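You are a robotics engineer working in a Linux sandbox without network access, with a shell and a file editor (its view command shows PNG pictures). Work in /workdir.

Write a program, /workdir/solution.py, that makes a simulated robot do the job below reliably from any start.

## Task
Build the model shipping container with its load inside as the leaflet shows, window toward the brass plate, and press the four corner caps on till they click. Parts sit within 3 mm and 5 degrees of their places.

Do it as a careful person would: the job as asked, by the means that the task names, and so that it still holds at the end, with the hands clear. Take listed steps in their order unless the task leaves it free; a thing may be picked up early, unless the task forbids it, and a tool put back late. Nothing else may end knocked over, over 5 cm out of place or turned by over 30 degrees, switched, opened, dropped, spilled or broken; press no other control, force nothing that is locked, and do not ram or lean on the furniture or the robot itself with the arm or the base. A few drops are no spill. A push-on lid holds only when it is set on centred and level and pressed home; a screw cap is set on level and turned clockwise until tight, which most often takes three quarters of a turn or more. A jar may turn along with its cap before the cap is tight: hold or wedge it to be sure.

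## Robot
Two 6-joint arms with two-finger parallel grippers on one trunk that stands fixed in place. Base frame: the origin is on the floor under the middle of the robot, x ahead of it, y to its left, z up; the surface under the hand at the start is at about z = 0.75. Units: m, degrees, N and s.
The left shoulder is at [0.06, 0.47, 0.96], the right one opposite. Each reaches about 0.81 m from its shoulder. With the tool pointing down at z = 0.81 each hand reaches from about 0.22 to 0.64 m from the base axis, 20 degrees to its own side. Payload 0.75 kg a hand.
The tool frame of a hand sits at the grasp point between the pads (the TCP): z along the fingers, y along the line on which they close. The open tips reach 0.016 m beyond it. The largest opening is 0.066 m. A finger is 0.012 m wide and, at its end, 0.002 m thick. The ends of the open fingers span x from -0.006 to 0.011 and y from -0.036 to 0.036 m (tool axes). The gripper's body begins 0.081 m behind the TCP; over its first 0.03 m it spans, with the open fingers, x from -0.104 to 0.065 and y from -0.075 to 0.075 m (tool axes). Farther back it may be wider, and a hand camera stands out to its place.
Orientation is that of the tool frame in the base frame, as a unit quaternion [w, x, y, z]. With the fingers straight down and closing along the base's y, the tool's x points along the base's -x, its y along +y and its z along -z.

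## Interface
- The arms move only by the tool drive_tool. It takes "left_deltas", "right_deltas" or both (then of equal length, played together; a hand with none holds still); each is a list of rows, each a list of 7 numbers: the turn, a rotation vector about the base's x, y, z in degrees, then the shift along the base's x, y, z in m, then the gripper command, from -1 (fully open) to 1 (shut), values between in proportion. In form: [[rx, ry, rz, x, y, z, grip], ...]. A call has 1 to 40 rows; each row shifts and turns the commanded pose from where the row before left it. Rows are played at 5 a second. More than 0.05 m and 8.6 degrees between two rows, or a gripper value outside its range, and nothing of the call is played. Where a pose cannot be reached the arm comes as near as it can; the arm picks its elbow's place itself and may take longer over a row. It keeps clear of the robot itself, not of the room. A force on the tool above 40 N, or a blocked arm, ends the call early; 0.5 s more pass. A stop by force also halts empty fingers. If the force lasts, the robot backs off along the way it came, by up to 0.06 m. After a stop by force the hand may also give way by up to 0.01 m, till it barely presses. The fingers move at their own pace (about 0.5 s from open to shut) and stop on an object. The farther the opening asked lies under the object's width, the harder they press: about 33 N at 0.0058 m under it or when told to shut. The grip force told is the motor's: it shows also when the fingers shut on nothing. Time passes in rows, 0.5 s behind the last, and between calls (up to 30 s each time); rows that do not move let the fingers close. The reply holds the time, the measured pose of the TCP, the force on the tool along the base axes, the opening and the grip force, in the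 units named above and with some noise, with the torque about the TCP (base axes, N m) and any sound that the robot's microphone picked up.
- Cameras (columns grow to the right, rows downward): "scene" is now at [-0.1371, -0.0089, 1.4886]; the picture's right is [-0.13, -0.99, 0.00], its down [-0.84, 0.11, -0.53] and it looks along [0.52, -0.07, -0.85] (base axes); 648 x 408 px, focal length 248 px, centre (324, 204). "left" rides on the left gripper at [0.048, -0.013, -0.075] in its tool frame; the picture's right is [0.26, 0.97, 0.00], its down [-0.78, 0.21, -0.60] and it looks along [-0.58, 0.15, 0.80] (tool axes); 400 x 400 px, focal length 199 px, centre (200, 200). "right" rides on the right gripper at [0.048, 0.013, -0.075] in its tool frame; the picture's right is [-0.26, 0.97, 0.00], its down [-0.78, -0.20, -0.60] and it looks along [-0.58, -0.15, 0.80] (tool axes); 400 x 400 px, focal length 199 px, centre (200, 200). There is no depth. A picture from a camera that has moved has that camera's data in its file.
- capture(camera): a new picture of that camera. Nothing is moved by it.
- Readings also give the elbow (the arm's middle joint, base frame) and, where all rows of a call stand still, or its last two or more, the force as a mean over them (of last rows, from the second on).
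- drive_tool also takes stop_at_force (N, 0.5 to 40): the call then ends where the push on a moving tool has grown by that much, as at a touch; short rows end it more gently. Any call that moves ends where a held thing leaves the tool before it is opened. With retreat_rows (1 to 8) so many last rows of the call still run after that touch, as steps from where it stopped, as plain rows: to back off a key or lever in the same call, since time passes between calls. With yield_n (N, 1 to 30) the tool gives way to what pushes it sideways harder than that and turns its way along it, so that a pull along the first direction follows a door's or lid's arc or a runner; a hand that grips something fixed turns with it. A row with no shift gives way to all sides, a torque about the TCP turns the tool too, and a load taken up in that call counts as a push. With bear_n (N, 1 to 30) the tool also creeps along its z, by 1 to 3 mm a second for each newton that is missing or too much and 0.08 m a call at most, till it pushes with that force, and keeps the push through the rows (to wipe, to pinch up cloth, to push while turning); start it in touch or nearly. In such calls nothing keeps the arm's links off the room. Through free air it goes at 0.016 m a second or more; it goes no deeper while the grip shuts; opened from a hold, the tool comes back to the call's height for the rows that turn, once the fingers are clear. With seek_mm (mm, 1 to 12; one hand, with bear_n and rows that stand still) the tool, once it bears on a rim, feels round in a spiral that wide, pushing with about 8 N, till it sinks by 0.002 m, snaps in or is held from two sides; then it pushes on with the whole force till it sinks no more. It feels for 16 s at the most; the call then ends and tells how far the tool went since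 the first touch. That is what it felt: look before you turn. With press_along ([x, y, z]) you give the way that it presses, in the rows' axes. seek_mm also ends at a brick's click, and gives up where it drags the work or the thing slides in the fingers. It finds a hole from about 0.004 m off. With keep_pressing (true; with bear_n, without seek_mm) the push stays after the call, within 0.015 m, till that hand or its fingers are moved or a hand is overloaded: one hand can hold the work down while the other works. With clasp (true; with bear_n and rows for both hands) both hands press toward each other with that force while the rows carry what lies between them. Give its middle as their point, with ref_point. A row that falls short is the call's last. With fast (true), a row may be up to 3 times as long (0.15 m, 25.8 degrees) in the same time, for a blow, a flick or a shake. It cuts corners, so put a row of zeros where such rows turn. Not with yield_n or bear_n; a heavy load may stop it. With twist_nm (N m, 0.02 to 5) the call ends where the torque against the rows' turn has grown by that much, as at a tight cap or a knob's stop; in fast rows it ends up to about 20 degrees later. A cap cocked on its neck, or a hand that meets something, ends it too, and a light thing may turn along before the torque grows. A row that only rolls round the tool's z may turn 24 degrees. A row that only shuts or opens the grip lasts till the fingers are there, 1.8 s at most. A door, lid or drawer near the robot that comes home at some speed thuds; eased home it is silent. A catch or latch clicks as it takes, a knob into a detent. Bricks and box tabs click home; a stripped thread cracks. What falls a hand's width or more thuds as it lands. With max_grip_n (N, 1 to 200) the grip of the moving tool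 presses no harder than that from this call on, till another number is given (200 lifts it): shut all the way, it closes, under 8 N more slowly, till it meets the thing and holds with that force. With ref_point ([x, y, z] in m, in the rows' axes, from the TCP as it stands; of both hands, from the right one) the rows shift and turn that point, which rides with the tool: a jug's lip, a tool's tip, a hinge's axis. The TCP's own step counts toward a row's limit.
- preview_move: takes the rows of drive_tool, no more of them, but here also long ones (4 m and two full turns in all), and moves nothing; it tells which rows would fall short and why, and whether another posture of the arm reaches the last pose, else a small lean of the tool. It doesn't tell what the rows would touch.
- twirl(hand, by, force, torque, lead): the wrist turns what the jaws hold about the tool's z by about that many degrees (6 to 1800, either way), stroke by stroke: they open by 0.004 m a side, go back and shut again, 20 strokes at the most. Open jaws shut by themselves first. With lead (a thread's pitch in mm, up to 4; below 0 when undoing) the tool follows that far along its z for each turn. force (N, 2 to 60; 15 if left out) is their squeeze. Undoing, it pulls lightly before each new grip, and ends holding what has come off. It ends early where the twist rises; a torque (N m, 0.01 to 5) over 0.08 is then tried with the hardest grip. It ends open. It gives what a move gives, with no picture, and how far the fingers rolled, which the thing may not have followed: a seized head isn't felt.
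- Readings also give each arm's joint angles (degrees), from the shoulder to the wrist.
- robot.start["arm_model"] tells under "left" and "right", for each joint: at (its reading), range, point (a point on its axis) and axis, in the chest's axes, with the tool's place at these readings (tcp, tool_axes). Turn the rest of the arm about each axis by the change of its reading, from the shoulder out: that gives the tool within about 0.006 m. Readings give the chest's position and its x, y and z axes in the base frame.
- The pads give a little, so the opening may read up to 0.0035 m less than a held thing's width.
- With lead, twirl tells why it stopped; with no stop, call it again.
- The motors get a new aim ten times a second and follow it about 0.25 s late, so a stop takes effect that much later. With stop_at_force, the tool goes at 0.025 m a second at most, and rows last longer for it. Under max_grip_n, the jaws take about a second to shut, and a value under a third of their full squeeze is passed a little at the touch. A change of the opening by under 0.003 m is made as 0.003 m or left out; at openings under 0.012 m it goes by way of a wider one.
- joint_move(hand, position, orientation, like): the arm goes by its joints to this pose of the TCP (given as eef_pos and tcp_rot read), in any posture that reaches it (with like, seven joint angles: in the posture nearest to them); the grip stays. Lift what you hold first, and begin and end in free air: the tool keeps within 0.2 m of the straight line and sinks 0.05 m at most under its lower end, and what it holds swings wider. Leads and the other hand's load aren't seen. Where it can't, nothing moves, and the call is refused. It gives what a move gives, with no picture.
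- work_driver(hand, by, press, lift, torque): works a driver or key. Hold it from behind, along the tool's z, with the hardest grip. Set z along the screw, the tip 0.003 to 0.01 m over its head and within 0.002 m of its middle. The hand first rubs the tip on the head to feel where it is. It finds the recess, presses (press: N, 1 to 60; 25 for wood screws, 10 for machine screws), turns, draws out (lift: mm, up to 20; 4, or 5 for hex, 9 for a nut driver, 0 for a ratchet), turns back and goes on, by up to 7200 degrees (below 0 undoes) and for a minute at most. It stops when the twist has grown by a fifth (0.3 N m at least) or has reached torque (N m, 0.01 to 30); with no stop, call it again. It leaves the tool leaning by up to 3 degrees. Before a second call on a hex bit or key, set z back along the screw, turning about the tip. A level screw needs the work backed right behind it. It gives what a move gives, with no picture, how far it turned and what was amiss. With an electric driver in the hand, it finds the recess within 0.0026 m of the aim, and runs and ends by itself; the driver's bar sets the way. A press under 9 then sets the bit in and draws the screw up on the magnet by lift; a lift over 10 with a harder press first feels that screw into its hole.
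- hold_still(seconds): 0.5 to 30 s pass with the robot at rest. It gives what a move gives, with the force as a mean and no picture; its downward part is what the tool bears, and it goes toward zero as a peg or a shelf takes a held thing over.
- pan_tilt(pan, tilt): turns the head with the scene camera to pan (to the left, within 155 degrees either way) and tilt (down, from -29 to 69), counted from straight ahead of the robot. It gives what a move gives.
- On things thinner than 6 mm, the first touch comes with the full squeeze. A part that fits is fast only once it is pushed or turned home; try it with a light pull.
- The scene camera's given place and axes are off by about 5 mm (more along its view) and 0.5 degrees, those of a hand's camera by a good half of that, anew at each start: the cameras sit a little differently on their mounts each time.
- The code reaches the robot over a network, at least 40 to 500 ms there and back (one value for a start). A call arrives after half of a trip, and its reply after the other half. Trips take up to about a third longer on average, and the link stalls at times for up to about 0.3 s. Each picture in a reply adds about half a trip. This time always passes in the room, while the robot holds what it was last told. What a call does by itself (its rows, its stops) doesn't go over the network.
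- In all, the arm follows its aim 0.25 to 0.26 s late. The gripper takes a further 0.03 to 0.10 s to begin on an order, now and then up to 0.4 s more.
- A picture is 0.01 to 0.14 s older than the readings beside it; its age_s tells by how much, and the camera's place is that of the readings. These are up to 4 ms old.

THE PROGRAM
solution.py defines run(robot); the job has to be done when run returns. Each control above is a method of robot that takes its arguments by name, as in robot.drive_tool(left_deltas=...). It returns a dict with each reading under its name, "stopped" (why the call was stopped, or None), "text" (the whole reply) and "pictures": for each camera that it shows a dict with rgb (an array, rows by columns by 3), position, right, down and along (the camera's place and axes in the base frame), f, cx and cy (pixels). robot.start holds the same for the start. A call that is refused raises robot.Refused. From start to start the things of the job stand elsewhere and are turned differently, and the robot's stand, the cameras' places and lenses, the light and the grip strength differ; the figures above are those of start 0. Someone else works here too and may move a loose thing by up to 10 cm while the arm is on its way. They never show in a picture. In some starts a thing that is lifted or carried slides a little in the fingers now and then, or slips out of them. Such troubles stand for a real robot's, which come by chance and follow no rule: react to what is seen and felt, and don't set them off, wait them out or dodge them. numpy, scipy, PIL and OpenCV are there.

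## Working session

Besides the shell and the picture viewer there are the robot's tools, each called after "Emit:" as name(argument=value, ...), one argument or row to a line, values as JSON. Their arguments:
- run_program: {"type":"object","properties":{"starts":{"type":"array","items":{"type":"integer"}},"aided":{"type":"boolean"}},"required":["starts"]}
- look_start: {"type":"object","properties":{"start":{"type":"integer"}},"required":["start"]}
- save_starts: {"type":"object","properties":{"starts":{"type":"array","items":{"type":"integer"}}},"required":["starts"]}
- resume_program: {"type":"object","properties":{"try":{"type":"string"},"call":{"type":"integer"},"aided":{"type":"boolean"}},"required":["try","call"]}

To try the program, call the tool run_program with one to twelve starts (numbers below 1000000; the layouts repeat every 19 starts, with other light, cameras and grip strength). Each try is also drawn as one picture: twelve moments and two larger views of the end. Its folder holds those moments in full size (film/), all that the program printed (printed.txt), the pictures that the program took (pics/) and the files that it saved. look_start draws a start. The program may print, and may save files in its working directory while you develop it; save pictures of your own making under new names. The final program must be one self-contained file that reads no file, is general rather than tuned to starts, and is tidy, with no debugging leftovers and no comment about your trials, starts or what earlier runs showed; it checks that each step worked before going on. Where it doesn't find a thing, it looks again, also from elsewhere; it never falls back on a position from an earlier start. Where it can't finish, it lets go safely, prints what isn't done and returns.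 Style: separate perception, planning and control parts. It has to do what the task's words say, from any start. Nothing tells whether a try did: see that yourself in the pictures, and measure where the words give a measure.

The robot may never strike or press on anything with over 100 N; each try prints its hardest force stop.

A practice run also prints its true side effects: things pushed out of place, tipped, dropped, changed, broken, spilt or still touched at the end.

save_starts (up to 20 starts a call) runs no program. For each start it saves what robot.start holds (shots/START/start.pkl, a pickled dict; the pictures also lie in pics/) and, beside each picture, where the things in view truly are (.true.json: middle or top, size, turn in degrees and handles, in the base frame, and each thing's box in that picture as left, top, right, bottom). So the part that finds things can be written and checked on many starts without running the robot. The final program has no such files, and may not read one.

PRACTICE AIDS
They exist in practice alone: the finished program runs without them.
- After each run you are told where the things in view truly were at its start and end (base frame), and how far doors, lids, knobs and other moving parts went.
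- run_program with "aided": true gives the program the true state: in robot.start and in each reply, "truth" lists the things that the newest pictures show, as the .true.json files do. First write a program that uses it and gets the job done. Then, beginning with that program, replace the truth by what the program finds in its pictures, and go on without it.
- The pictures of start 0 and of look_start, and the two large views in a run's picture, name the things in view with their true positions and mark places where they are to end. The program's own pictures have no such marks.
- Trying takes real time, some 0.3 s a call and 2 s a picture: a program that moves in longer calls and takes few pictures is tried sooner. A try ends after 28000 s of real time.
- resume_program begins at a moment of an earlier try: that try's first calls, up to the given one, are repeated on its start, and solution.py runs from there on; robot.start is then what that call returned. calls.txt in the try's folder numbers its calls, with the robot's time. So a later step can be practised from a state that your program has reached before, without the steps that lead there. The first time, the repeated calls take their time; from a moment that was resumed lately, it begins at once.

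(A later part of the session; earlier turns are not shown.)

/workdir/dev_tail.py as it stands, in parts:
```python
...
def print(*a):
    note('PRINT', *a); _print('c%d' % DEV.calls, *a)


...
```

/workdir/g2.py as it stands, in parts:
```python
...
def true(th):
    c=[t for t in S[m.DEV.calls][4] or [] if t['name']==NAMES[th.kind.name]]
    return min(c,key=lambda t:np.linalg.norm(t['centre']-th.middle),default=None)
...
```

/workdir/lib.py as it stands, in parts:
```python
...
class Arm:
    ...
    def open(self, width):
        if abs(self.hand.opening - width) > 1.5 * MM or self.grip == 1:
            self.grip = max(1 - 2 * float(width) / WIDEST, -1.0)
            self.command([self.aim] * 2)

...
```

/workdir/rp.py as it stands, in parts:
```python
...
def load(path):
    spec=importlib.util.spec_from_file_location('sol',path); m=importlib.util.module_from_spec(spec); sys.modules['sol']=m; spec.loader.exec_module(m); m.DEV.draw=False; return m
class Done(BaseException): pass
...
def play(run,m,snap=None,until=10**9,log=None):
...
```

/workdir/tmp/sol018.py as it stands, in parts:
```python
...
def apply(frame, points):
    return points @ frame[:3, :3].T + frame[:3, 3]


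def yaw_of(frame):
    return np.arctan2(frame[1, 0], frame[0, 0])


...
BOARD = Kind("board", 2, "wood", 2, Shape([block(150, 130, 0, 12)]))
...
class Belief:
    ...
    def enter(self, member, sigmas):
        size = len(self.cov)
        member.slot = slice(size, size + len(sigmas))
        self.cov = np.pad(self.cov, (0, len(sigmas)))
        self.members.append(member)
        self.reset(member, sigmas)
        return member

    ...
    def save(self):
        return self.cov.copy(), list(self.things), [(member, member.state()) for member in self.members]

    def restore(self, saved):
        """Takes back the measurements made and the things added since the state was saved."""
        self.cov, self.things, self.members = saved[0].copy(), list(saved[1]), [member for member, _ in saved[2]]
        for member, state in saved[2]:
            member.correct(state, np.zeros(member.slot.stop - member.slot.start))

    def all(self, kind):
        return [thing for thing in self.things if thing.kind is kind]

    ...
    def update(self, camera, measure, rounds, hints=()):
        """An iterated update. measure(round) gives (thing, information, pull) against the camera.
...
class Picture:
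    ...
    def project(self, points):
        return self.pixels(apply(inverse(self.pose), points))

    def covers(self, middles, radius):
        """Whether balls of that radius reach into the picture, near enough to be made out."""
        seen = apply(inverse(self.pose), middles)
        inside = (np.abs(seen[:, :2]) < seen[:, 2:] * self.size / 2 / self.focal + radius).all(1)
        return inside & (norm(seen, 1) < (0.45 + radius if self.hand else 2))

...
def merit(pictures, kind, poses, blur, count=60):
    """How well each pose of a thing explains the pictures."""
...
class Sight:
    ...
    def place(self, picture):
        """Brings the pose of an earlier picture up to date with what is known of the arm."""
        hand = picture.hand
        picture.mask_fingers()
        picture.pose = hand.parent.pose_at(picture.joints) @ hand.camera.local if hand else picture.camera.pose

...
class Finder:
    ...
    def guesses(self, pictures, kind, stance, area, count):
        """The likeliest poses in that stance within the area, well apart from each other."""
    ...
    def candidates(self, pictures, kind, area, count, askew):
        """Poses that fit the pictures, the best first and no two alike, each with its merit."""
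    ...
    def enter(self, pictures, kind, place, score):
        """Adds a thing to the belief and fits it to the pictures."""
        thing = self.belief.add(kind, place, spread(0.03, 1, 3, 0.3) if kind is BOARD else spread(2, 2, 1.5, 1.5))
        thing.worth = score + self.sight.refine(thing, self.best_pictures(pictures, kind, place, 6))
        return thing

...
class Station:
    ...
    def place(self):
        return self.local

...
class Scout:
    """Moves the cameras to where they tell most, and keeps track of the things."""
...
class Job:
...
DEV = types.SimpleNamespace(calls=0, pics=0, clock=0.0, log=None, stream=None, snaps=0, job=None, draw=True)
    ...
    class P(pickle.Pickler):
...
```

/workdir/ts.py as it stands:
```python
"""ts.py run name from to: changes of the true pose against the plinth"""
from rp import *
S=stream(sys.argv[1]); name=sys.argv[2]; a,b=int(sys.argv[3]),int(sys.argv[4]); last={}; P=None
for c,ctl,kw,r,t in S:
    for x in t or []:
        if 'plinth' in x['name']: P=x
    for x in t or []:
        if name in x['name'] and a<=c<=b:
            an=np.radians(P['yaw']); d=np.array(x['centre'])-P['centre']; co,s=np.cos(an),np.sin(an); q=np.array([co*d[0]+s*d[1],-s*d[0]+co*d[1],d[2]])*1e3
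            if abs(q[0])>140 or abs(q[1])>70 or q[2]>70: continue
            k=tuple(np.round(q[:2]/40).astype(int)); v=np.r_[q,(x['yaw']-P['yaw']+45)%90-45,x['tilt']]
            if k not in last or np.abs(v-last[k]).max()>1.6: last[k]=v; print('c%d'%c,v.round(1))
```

```bash
cd /workdir; python3 fin.py 018; cat tr.py; for s in 24 28 26; do echo == $s; python3 ts.py 018_start$s post 0 2000 | tail -22; grep "FILL" runs/018_start$s/log.txt | awk '{printf "%s:%s ",$1,$6}'; echo; done
```

```text
018_start20 15 pallet 0.5/0.0/0.0/0.0 bin 1.5/1.0/0.0/0.0 marble 0.0/0.0/0.0/0.0 drum 0.5/0.0/0.0/0.0 post 1.1/0.0/1.0/0.0 short 1.6/0.0/1.0/0.0 long 0.4/0.0/0.0/0.0 window 0.9/0.0/0.0/0.0 door 1.5/0.0/0.0/0.0
018_start21 2 pallet 6.0/5.0/2.0/1.0
018_start22 15 pallet 1.0/0.0/1.0/0.0 bin 1.0/1.0/0.0/0.0 marble 0.0/0.0/1.0/0.0 drum 1.7/0.0/0.0/0.0 post 1.8/0.0/3.0/0.0 short 0.9/0.0/1.0/0.0 long 0.1/0.0/0.0/0.0 window 0.9/0.0/0.0/0.0 door 1.1/0.0/0.0/0.0
018_start23 15 pallet 0.9/0.0/0.0/0.0 bin 2.4/1.0/0.0/0.0 marble 1.0/0.0/0.0/0.0 drum 0.7/0.0/0.0/0.0 post 0.9/0.0/1.0/0.0 short 0.9/0.0/0.0/0.0 long 0.9/0.0/0.0/0.0 window 0.9/0.0/0.0/0.0 door 0.9/0.0/0.0/0.0
018_start24 15 pallet 1.0/0.0/0.0/0.0 bin 1.0/1.0/0.0/0.0 marble 1.0/0.0/0.0/0.0 drum 0.6/0.0/0.0/0.0 post 1.7/0.0/6.0/0.0 short 0.9/0.0/0.0/0.0 long 1.5/0.0/0.0/0.0 window 0.6/0.0/0.0/0.0 door 2.3/0.0/1.0/0.0
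018_start25 15 pallet 1.0/0.0/1.0/0.0 bin 1.9/1.0/0.0/0.0 marble 1.0/0.0/1.0/0.0 drum 1.7/0.0/0.0/0.0 post 1.6/0.0/1.0/0.0 short 2.0/0.0/1.0/0.0 long 1.1/0.0/0.0/0.0 window 1.1/0.0/0.0/0.0 door 1.4/0.0/0.0/0.0
018_start26 15 pallet 1.3/0.0/0.0/0.0 bin 1.9/1.0/0.0/0.0 marble 0.0/0.0/0.0/0.0 drum 0.5/0.0/0.0/0.0 post 1.0/0.0/2.0/0.0 short 1.2/0.0/0.0/0.0 long 1.3/0.0/0.0/0.0 window 1.1/0.0/0.0/0.0 door 0.8/0.0/0.0/0.0
018_start27 15 pallet 1.2/0.0/0.0/0.0 bin 2.4/1.0/0.0/0.0 marble 0.0/0.0/0.0/0.0 drum 1.1/0.0/0.0/0.0 post 1.4/0.0/3.0/0.0 short 1.6/0.0/0.0/0.0 long 0.8/0.0/0.0/0.0 window 0.3/0.0/0.0/0.0 door 0.6/0.0/1.0/0.0
018_start28 15 pallet 1.0/0.0/0.0/0.0 bin 1.0/1.0/1.0/0.0 marble 1.0/0.0/0.0/0.0 drum 1.0/0.0/0.0/0.0 post 1.2/0.0/8.0/0.0 short 1.8/0.0/0.0/0.0 long 1.2/0.0/0.0/0.0 window 1.1/0.0/0.0/0.0 door 0.5/0.0/1.0/0.0
018_start29 19 pallet 1.0/0.0/0.0/0.0 bin 2.4/1.0/0.0/0.0 marble 1.4/0.0/0.0/0.0 drum 1.0/0.0/0.0/0.0 post 1.2/0.0/4.0/0.0 short 0.7/0.0/0.0/0.0 long 0.4/0.0/0.0/0.0 window 0.4/0.0/0.0/0.0 door 1.2/0.0/0.0/0.0 roof 1.4/0.0/0.0/0.0 cap 1.2/0.0/0.0/0.0
018_start30 15 pallet 1.5/0.0/0.0/0.0 bin 1.5/1.0/0.0/0.0 marble 0.0/0.0/0.0/0.0 drum 0.8/0.0/0.0/0.0 post 1.5/0.0/2.0/0.0 short 0.9/0.0/0.0/0.0 long 0.7/0.0/0.0/0.0 window 0.4/0.0/0.0/0.0 door 1.1/0.0/0.0/0.0
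018_start32 6 pallet 1.4/0.0/0.0/0.0 bin 0.0/5.0/0.0/0.0 marble 1.4/0.0/0.0/0.0
"""tr.py run from to [name] : readings and truth"""
from rp import *
S=stream(sys.argv[1]); a,b=int(sys.argv[2]),int(sys.argv[3]); hand=sys.argv[4]; name=sys.argv[5] if len(sys.argv)>5 else None; last=None
for c,ctl,kw,r,t in S:
    if a<=c<=b:
        if 'left_eef_pos' in r: print(c,'t%.1f'%r['clock'],ctl[:5],len(kw.get(hand+'_deltas',[])),(np.array(r[hand+'_eef_pos'])*1000).round(1),r[hand+'_contact_force'],r[hand+'_gripper_width'],r[hand+'_finger_force'],(r['stopped'] or '')[:60])
        elif name and t:
            o=[(x['centre'],x['yaw'],x['tilt']) for x in t if name in x['name']]; print(c,'   ',[x for x in o if x not in (last or [])]); last=(last or [])+o
== 24
c352 [-113.7   42.    26.     1.     0. ]
c353 [-112.8   42.3    4.     1.     0. ]
c388 [113.7 -42.   63.    0.    0. ]
c389 [112.8 -42.3  29.    0.    0. ]
c390 [113.5 -41.    5.    0.    0. ]
c423 [111.6  43.4  67.    0.    1. ]
c424 [112.5  43.6  33.    0.    1. ]
c425 [112.5  43.6   6.    0.    0. ]
c427 [112.3  44.6   4.    0.    0. ]
c461 [-113.5  -43.9    5.     3.     0. ]
c463 [-113.5  -43.9    5.     1.     0. ]
c494 [-113.7   42.     4.    -2.     0. ]
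c495 [-114.   43.    4.    1.    0.]
c496 [112.3  44.6   5.   -2.    0. ]
c496 [-113.7   42.     4.     5.     0. ]
c520 [-112.5  -43.6    5.     4.     0. ]
c521 [-112.5  -43.6    4.     6.     0. ]
c521 [113.7 -42.    5.   -2.    0. ]
c544 [112.3  44.6   4.   -4.    0. ]
c544 [112.8 -42.3   5.    1.    0. ]
c546 [112.3  44.6   4.   -2.    0. ]
c548 [112.3  44.6   5.    0.    0. ]
c49:pallet c101:pallet c139:pallet c170:bin c196:marble c221:drum c253:bin c286:post c313:post c356:post c393:post c429:short c468:long c499:window c524:door c551:roof c591:cap c613:cap c640:cap c675:cap 
== 28
c547 [-111.7  -42.9   65.     0.     0. ]
c548 [-112.6  -44.    30.     0.     1. ]
c549 [-112.7  -43.     5.     0.     0. ]
c606 [-114.1   42.2   66.     1.     0. ]
c607 [-113.1   42.3   31.     1.     0. ]
c608 [-113.1   42.3    5.     1.     0. ]
c634 [112.2 -43.4  64.    0.    0. ]
c635 [113.2 -43.3  27.    1.    0. ]
c636 [112.2 -43.4   5.    0.    0. ]
c660 [111.7  42.9  63.    0.    0. ]
c661 [112.7  43.   28.    0.    0. ]
c662 [111.7  42.9   4.    0.    0. ]
c687 [-114.1   42.2    5.    -1.     0. ]
c688 [-114.1   42.2    4.    -3.     0. ]
c689 [-113.1   42.3    5.     0.     0. ]
c691 [-112.7  -43.     4.    -2.     0. ]
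c691 [-113.1   42.3    4.     2.     0. ]
c715 [-113.1   42.3    4.     8.     0. ]
c753 [114.1 -42.2   5.    0.    0. ]
c756 [-112.6  -44.     5.     0.     0. ]
c781 [113.7  43.1   5.   -1.    0. ]
c784 [114.2 -43.2   4.   -2.    0. ]
c49:pallet c139:pallet c181:pallet c402:bin c433:marble c458:drum c491:bin c512:post c552:post c611:post c639:post c665:short c694:long c721:window c761:door c788:roof c835:door 
== 26
c370 [-113.3   43.5   64.     0.     0. ]
c371 [-113.3   43.5   29.     0.     0. ]
c372 [-113.3   43.5    4.     0.     0. ]
c406 [112.1 -42.9  63.    0.    0. ]
c407 [112.1 -42.9  27.    0.    0. ]
c408 [113.  -42.5   4.    0.    0. ]
c442 [112.2  42.9  64.   -1.    0. ]
c443 [113.1  43.2  28.   -1.    0. ]
c444 [113.1  43.2   5.   -1.    0. ]
c502 [113.1  43.2   5.    2.    0. ]
c502 [-113.3   43.5    4.    -6.     0. ]
c504 [113.1  43.2   4.    0.    0. ]
c505 [113.1  43.2   4.   -2.    0. ]
c505 [-113.3   43.5    4.    -3.     0. ]
c545 [-113.4  -42.2    5.    -2.     1. ]
c545 [113.  -42.5   5.    3.    0. ]
c546 [113.  -42.5   4.    8.    0. ]
c547 [-112.5  -41.9    4.     0.     0. ]
c547 [113.  -42.5   4.    3.    0. ]
c571 [112.4 -43.8   4.    0.    0. ]
c573 [113.1  43.2   4.   -4.    0. ]
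c575 [113.1  43.2   4.   -2.    0. ]
c49:pallet c106:pallet c155:pallet c183:bin c204:marble c232:drum c268:bin c310:post c342:post c375:post c411:post c447:short c478:long c522:window c552:door c578:roof c604:cap c625:cap c662:cap c686:cap 
```

```bash
cd /workdir; for s in 20 22 23 24 25 26 27 28 29 30; do echo == $s; grep -E "seat (short|long|window|door|roof)|PRINT" runs/018_start$s/log.txt | cut -c1-130 | sed 's/  */ /g'; done
```

```text
== 20
c440 p119 t996 seat short wall [-0.08 0.18 0.05 -1.04 -0.92 -1.93] -1.807
c470 p125 t1069 seat long wall [-0.12 -0.32 -0.21 0.3 0.88 -0.33] 0.284
c480 p126 t1091 PRINT Trouble: the right arm was stopped (stopped in row 11 (right hand): the held thing left the tool; the comma
c530 p141 t1201 seat window [ 0.39 -0.26 0.09 0.5 1.12 0.14] 0.642
c572 p149 t1282 seat door [ 0.03 -0.26 0.02 2.06 -0.76 -0.19] -0.019
c613 p158 t1359 seat roof [ 0.33 0.15 0.3 0.53 -0.1 1.03] 1.637
c778 p190 t1686 PRINT The container is built.
== 22
c423 p114 t1081 seat short wall [-0.41 -0.01 -0.02 0.68 -1.05 -0. ] 0.017
c466 p122 t1181 seat long wall [-0.44 -0.03 -0.16 -0.81 -0.33 0.2 ] 0.272
c502 p130 t1266 seat window [-0.51 0.13 0.03 -1.32 0.27 0.03] 0.303
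c527 p136 t1333 seat door [-2.11 0.19 -0.06 -0.41 0.57 0.06] 0.252
c562 p145 t1411 seat roof [ 0.02 0.04 0.11 -0.03 -0.66 1.02] 1.115
c696 p176 t1779 PRINT The container is built.
== 23
c79 p26 t192 PRINT While sliding the plinth, the right arm was stopped (stopped in row 6 (right hand): the force on the tool pass
c532 p134 t1132 seat short wall [-0.16 0.09 -0.01 1.03 -0.97 0.09] 0.157
c562 p140 t1197 seat long wall [-0.469 -0.098 -0.089 -0.343 -0.538 0.328] 0.527
c600 p148 t1271 seat window [-0.354 0.378 0.111 -0.311 0.607 0.128] 0.849
c626 p154 t1328 seat door [-2.07 -0.19 -0.04 0.46 0.54 -0.04] 0.149
c667 p163 t1405 seat roof [-0.13 -0.04 -0.19 0.11 -0.03 0.91] 1.113
c780 p185 t1652 PRINT The container is built.
== 24
c468 p124 t1028 seat short wall [ 0.201 -0.332 -0.554 -0.183 -0.124 0.376] 0.599
c499 p130 t1104 seat long wall [ 0.26 0.04 0.04 0.76 1.21 -0.05] 0.032
c524 p136 t1166 seat window [ 0.25 -0.07 -0.03 0.73 1.13 0.09] 0.228
c551 p142 t1223 seat door [-0.57 -0.06 0.31 1.38 -0.93 -0.62] -0.562
c591 p151 t1303 seat roof [ 0.265 -0.015 0.288 0.313 0.135 0.65 ] 0.924
c719 p179 t1620 PRINT The container is built.
== 25
c510 p133 t1182 seat short wall [ 0.36 0.29 -0.38 -1.89 -0.61 0.06] 0.264
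c537 p139 t1253 seat long wall [ 0.23 -0.01 0. 0.63 1.05 0.37] 0.387
c566 p145 t1326 seat window [0.337 0.062 0.055 0.108 0.339 0.094] 0.220
c602 p153 t1402 seat door [-0.14 -0.26 -0.18 1. -0.91 -0.04] 0.134
c637 p162 t1474 seat roof [ 0.343 0.172 -0.034 -0.596 0.172 0.283] 0.961
c772 p189 t1804 PRINT The container is built.
== 26
c478 p131 t1066 seat short wall [ 0.19 0.02 -0.24 -0.99 -0.81 -0.16] -0.140
c509 p137 t1139 seat long wall [-0.43 -0.56 -0.04 0.87 0.72 -2.56] -1.498
c514 p139 t1155 seat long wall [0.07 0.09 0.18 6.71 0.48 0.67] 0.840
c514 p139 t1155 PRINT Trouble: the long wall does not sit right.
c522 p143 t1173 seat long wall [ 0.79 -0.01 0.21 -0.22 1.32 0.31] 0.357
c552 p149 t1245 seat window [ 0.36 0.1 -0.05 -1.31 -0.67 0.29] 0.493
c578 p155 t1302 seat door [-0.26 1.72 -0.07 1.11 -0.57 0.21] 1.339
c604 p162 t1354 seat roof [ 0.499 -0.137 -0.115 0.084 0.107 0.483] 1.226
c662 p176 t1488 seat window [-0.69 -0.71 -0.74 0.77 0.62 -1.42] -0.055
c737 p194 t1675 PRINT The container is built.
== 27
c468 p125 t1008 seat short wall [ 0.37 0.4 -0.1 -1.62 -0.61 0.24] 0.511
c504 p133 t1082 seat long wall [ 0.43 0.04 -0. 1.74 0.64 -1.06] -0.975
c531 p139 t1144 seat window [ 0.446 -0.078 0.322 0.288 0.488 0.059] 0.222
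c559 p145 t1203 seat door [-0.27 1.21 -0.05 1.8 -0.73 -0.22] 0.580
c585 p152 t1255 seat roof [ 0.175 -0.153 -0.071 0.285 -0.461 0.624] 1.109
c725 p185 t1600 PRINT The container is built.
== 28
c228 p63 t550 PRINT Trouble: the pallet does not sit right.
c372 p96 t786 PRINT Trying again, as the pallet does not go in.
c694 p176 t1478 seat short wall [-0.447 0.069 -0.02 0.615 -0.674 0.108] 0.168
c721 p182 t1540 seat long wall [-3.11 0.44 0.14 -1.72 0.87 -0.48] 0.469
c761 p190 t1620 seat window [-0.61 0.46 0.18 -2.03 0.4 -0.03] 0.850
c788 p197 t1681 seat door [-1.98 1.91 0.82 1.01 0.49 0.18] 1.503
c829 p206 t1757 seat roof [-0.12 -0. 0.1 0.31 0.56 0.86] 0.978
c835 p208 t1781 seat door [4.46 0.54 0.82 2.57 0.27 0.66] 1.142
c835 p208 t1781 PRINT Trouble: the door does not sit right.
c841 p211 t1798 seat door [ 4.75 0.71 0.49 2.84 -1.03 1.58] 2.188
c841 p211 t1798 PRINT Trouble: no grip brings the door to its place.
c843 p212 t1807 seat door [ 4.75 0.7 0.44 2.77 -0.83 1.57] 2.178
c843 p212 t1807 PRINT Trouble: no grip brings the door to its place.
c845 p213 t1809 seat door [ 4.75 0.7 0.46 2.57 -0.48 1.57] 2.176
c845 p213 t1809 PRINT Trouble: no grip brings the door to its place.
c847 p214 t1812 seat door [ 4.75 0.7 0.44 2.65 -0.73 1.57] 2.175
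c847 p214 t1812 PRINT Trouble: no grip brings the door to its place.
c849 p215 t1815 seat door [ 4.75 0.7 0.42 2.61 -0.89 1.57] 2.173
c849 p215 t1815 PRINT Trouble: no grip brings the door to its place.
c851 p216 t1817 seat door [ 4.75 0.7 0.44 2.56 -0.74 1.57] 2.173
c851 p216 t1817 PRINT Trouble: no grip brings the door to its place.
c854 p217 t1826 PRINT Not done: door, cap, cap, cap, cap.
== 29
c518 p157 t1217 seat short wall [-0.336 0.068 0.504 0.79 -0.014 0.261] 0.318
c563 p165 t1304 seat long wall [ 1.35 -0.48 -0.25 -0.85 3.07 0.51] 1.440
c568 p167 t1320 seat long wall [ 0.3 0.38 -0.17 -0.51 1.11 4.44] 5.154
c568 p167 t1320 PRINT Trouble: the long wall does not sit right.
c577 p171 t1344 seat long wall [ 0.25 1.51 -0.6 4.44 1.5 1.6 ] 4.438
c608 p177 t1415 seat long wall [1.18 0.17 0.22 1.37 3. 0.44] 0.803
c612 p179 t1424 seat long wall [ 0.14 -0.46 0.05 0.09 1.07 1.67] 2.539
c657 p187 t1516 seat window [-0.26 0.19 -0.04 -1.2 -0.75 0.11] 0.466
c695 p195 t1591 seat door [-1.79 2.54 -0.12 1.95 1.17 0.12] 1.836
c723 p202 t1650 seat roof [ 0.06 0.01 -0.21 -0.26 -0.3 0.99] 1.068
c897 p260 t2083 PRINT A cap is nowhere to be seen.
c898 p260 t2088 PRINT Not done: cap.
== 30
c482 p128 t1062 seat short wall [ 0.238 -0.023 -0.052 -0.515 0.288 -0.084] -0.060
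c526 p136 t1153 seat long wall [-0.11 -0.393 -0.114 -0.47 0.412 -0.361] 0.381
c569 p144 t1239 seat window [0.27 0.018 0.012 0.225 0.357 0.193] 0.235
c597 p150 t1297 seat door [-0.286 0.36 0.355 0.638 -0.281 0.16 ] 0.405
c638 p159 t1374 seat roof [ 0.17 -0.04 0.24 0.21 0.03 0.96] 1.205
c710 p175 t1531 seat window [-3.44 0.51 0.73 -0.95 1. -1.43] -0.318
c761 p185 t1642 PRINT The container is built.
```

```bash
cd /workdir; ls shots | head -30 | tr '\n' ' '; ls shots/10 shots/10/pics; python3 - <<'EOF'
import json,glob
for n in range(19):
    f=glob.glob(f'shots/{n}/**/*scene*.true.json',recursive=True)
    if f:
        T=json.load(open(f[0])); T=T if isinstance(T,list) else T.get('things',T)
        print(n,len(T),[(x['name'][:12],x.get('centre'),x['yaw']) for x in T if any(k in x['name'] for k in('board','tray','plinth'))])
EOF
grep -h "found board" runs/018_*/log.txt runs/017_*/log.txt | cut -c1-80 | awk '{print $6,$7,$6+$7,$8,$9,$10,$11}' | column -c 200; sed -n 1,200p runs/018_start29/log.txt | grep -v " saw " | cut -c1-110 | head -50
```

```text
0 1 10 11 12 13 14 15 16 17 18 2 25 3 4 44 5 6 7 8 9 shots/10:
pics
start.pkl

shots/10/pics:
000_left.json
000_left.png
000_left.true.json
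000_right.json
000_right.png
000_right.true.json
000_scene.json
000_scene.png
000_scene.true.json
0 16 [('model plinth', [0.552, -0.051, 0.811], -96.0)]
1 16 [('model plinth', [0.491, -0.066, 0.811], 5.0)]
2 16 [('model plinth', [0.5, 0.018, 0.811], 22.0)]
3 16 [('model plinth', [0.462, -0.141, 0.811], -85.0)]
4 16 [('model plinth', [0.512, -0.059, 0.811], -95.0)]
5 16 [('model plinth', [0.443, -0.156, 0.811], -19.0)]
6 16 [('model plinth', [0.464, -0.118, 0.811], 2.0)]
7 16 [('model plinth', [0.491, -0.009, 0.811], -4.0)]
8 16 [('model plinth', [0.501, -0.056, 0.811], 14.0)]
9 16 [('model plinth', [0.493, -0.15, 0.811], -90.0)]
10 16 [('model plinth', [0.505, 0.055, 0.811], -97.0)]
11 16 [('model plinth', [0.526, -0.05, 0.811], 57.0)]
12 16 [('model plinth', [0.497, -0.054, 0.811], -91.0)]
13 16 [('model plinth', [0.492, -0.058, 0.811], -93.0)]
14 16 [('model plinth', [0.501, 0.016, 0.811], 26.0)]
15 16 [('model plinth', [0.521, -0.049, 0.811], -99.0)]
16 16 [('model plinth', [0.503, -0.01, 0.811], -23.0)]
17 16 [('model plinth', [0.508, -0.105, 0.811], -83.0)]
18 16 [('model plinth', [0.455, -0.105, 0.811], -97.0)]
c4 p1 t5  plinth [ 0.4   0.5   0.05 82.61] [ 0.4   0.5   0.05 82.49] [ 0.39  0.5   0.05 82.48] [ 0.39  0.5   0
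c49 p23 t107  brass 10.962
c49 p23 t107  found board 0.766 0.624 [0.489 0.349 0.756] 0.013
c49 p23 t107  found board 0.659 0.535 [ 0.409 -0.246  0.756] 0.003
c49 p23 t107  found roof 0.908 0.922 [0.624 0.433 0.773] 0.151
c49 p23 t107  found long wall 0.880 0.680 [ 0.609 -0.241  0.798] 6.235
c49 p23 t107  found window 0.758 0.800 [ 0.556 -0.242  0.797] 3.199
c49 p23 t107  found short wall 1.046 0.898 [0.468 0.269 0.796] 0.112
c49 p23 t107  found bin 0.989 0.828 [0.571 0.267 0.778] 0.031
c49 p23 t107  found bin 0.906 0.878 [ 0.456 -0.254  0.778] 0.045
c49 p23 t107  found drum 1.047 0.944 [ 0.354 -0.219  0.786] 0.101
c49 p23 t107  found post 0.791 0.863 [0.47 0.4  0.8 ] 0.076
c49 p23 t107  found post 0.798 0.837 [0.47 0.46 0.8 ] 0.039
c49 p23 t107  found post 0.658 0.927 [ 0.51 -0.27  0.8 ] 0.037
c49 p23 t107  found post 0.703 0.791 [ 0.51 -0.34  0.8 ] 0.050
c49 p23 t107  found door 0.746 0.861 [ 0.505 -0.17   0.796] 0.221
c49 p23 t107  found marble block 0.719 0.937 [ 0.462 -0.332  0.785] 0.059
c49 p23 t107  found cap 0.875 0.905 [ 0.381 -0.372  0.769] 0.027
c49 p23 t107  found cap 0.833 0.936 [0.597 0.313 0.768] 0.016
c49 p23 t107  found cap 0.816 0.898 [ 0.409 -0.247  0.769] 0.016
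c49 p23 t107  found pallet 1.020 0.918 [0.357 0.334 0.77 ] 0.046
c49 p23 t107  found pallet 0.943 0.956 [ 0.434 -0.156  0.77 ] 0.063
c49 p23 t107  found pallet 0.934 0.869 [0.335 0.431 0.768] 20.480
c56 p26 t150  found cap 0.725 0.672 [ 0.32  -0.328  0.768] 70.661
c62 p29 t168  found cap 0.624 0.648 [ 0.253 -0.415  0.757] 34.662
c104 p47 t284  found cap 0.799 0.489 [ 0.321 -0.33   0.766] 85.186bash: column: command not found
```

```bash
cd /workdir; for r in runs/018_* runs/017_*; do echo $r $(grep -h "found board" $r/log.txt | tr -d '[]' | awk '{printf "%.2f+%.2f (%.3f %.3f) ", $6,$7,$8,$9}') $(head -1 $r/log.txt | tr -d '[]' | awk '{print $6,$7}'); done; cat > sv2.py <<'EOF'
"""survey(run,m): job and pictures just before find_all, replayed with module m"""
from rp import *
def survey(run,m):
    got={}
    def stop(self,pictures,centre): got.update(p=pictures,c=centre); raise Done()
    old=m.Scout.find_all; m.Scout.find_all=stop; m.DEV.calls=m.DEV.pics=0
    job=play(run,m); m.Scout.find_all=old
    return job,got.get('p'),got.get('c')
EOF
cat > tmp/b1.py <<'EOF'
import sys; sys.path.insert(0,'/workdir')
from sv2 import *
m=load('/workdir/tmp/sol018.py'); job,P,c=survey('018_start29',m); F=job.scout.finder
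for p in P: F.sight.place(p)
area=F.AREA[::3]; near=(np.abs(area[:,:2]-c[:2]-(-.04,-.3))<(.13,.14)).all(1)
for g in F.guesses(P,m.BOARD,m.BOARD.stances[0],area[near],10): print('guess',g[:3,3],m.yaw_of(g)/m.DEG,m.merit(P,m.BOARD,g[None],6))
C=F.candidates(P,m.BOARD,area[near],10,False)
for pl,s in C:
    sv=job.belief.save(); t=F.enter(P,m.BOARD,pl,s); print(pl[:3,3]*1e3,m.yaw_of(pl)/m.DEG,'%.2f %.2f'%(s,t.worth-s)); job.belief.restore(sv)
ims=[]
for p in [P[0]]+P[-6:-1]:
    im=p.rgb.copy()
    for (pl,s),col in zip(C[:3],[(255,0,0),(0,255,0),(0,0,255)]):
        q=m.apply(pl,m.BOARD.shape.marks[m.BOARD.shape.marks[:,0,2]>.011,0][::4]); q=q[p.covers(q,0)]
        for x,y in p.project(q): cv2.circle(im,(int(x),int(y)),1,col,-1)
    ims.append(cv2.resize(im,(560,560)))
cv2.imwrite('/workdir/tmp/a.png',np.vstack([np.hstack(ims[:3]),np.hstack(ims[3:])])[...,::-1])
EOF
python3 tmp/b1.py
```

```text
runs/018_start20 0.86+0.63 (0.473 0.251) 0.76+0.70 (0.479 -0.349) 0.49 -0.06
runs/018_start21 0.66+0.32 (0.461 0.332) 0.75+0.74 (0.482 -0.258) 0.5 0.01
runs/018_start22 0.85+0.82 (0.430 0.152) 0.81+0.77 (0.431 -0.439) 0.46 -0.14
runs/018_start23 0.77+0.78 (0.471 0.250) 0.80+0.84 (0.474 -0.350) 0.52 -0.05
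runs/018_start24 0.66+0.59 (0.431 0.137) 0.81+0.69 (0.424 -0.445) 0.43 -0.15
runs/018_start25 0.84+0.49 (0.428 0.146) 0.68+0.73 (0.420 -0.451) 0.45 -0.12
runs/018_start26 0.82+0.60 (0.490 0.241) 0.89+0.88 (0.476 -0.350) 0.5 -0.01
runs/018_start27 0.80+0.72 (0.464 0.248) 0.83+0.71 (0.478 -0.349) 0.51 -0.06
runs/018_start28 0.69+0.68 (0.475 0.152) 0.78+0.75 (0.477 -0.448) 0.5 -0.15
runs/018_start29 0.77+0.62 (0.489 0.349) 0.66+0.54 (0.409 -0.246) 0.5 0.05
runs/018_start30 0.81+0.75 (0.482 0.248) 0.82+0.83 (0.463 -0.361) 0.35 -0.33
runs/018_start32 0.73+0.71 (0.481 0.235) 0.77+0.73 (0.480 -0.350) 0.48 -0.06
runs/017_start1 0.83+0.68 (0.472 0.250) 0.54+0.54 (0.403 -0.350) 0.49 -0.06
runs/017_start12 0.74+0.62 (0.468 0.245) 0.73+0.61 (0.487 -0.363) 0.49 -0.06
runs/017_start14 0.84+0.66 (0.483 0.348) 0.82+0.86 (0.461 -0.253) 0.51 0.02
runs/017_start15 0.75+0.44 (0.381 0.256) 0.77+0.76 (0.475 -0.349) 0.51 -0.04
runs/017_start16 0.76+0.71 (0.451 0.281) 0.83+0.72 (0.478 -0.292) 0.5 -0.01
runs/017_start17 0.84+0.73 (0.484 0.185) 0.67+0.58 (0.450 -0.421) 0.5 -0.1
runs/017_start18 0.85+0.77 (0.432 0.201) 0.77+0.59 (0.427 -0.398) 0.46 -0.11
runs/017_start3 0.85+0.75 (0.430 0.152) 0.84+0.56 (0.418 -0.438) 0.46 -0.15
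runs/017_start5 0.64+0.43 (0.423 0.138) 0.86+0.81 (0.439 -0.445) 0.45 -0.15
runs/017_start6 0.82+0.77 (0.433 0.147) 0.54+0.25 (0.394 -0.441) 0.54+0.53 (0.339 -0.450) 0.47 -0.11
runs/017_start7 0.81+0.71 (0.488 0.242) 0.85+0.85 (0.476 -0.349) 0.48 -0.02
runs/017_start8 0.78+0.79 (0.464 0.248) 0.83+0.80 (0.478 -0.349) 0.5 -0.05
guess [ 0.4  -0.25  0.75] 3.333333333333334 [0.98]
guess [ 0.42 -0.26  0.75] 90.0 [0.84]
guess [ 0.41 -0.23  0.75] 0.0 [0.84]
guess [ 0.47 -0.22  0.75] 3.333333333333334 [0.82]
guess [ 0.35 -0.25  0.75] 0.0 [0.77]
guess [ 0.45 -0.22  0.75] 10.0 [0.77]
guess [ 0.39 -0.26  0.75] 90.0 [0.76]
guess [ 0.44 -0.23  0.75] 10.0 [0.71]
guess [ 0.44 -0.27  0.75] 83.33333333333333 [0.71]
guess [ 0.51 -0.24  0.75] 3.333333333333334 [0.7]
[ 402.08 -248.47  750.  ] 2.43626452960512 0.67 0.55
[ 408.48 -247.3   750.  ] 1.7451106923672233 0.65 0.53
[ 423.08 -267.54  750.  ] 92.322429167996 0.56 0.32
[ 386.83 -262.15  750.  ] 91.34333140704922 0.54 0.30
[ 349.49 -248.31  750.  ] 0.6147066852135992 0.52 0.51
[ 502.69 -244.44  750.  ] 1.9358769211688176 0.52 0.38
[ 465.03 -237.1   750.  ] 9.155303669583784 0.52 0.34
[ 437.76 -261.75  750.  ] 85.61568313676105 0.52 0.30
[ 471.6  -222.11  750.  ] 3.26029894872904 0.51 0.43
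[ 448.09 -231.09  750.  ] 10.84032732515712 0.43 0.32
```

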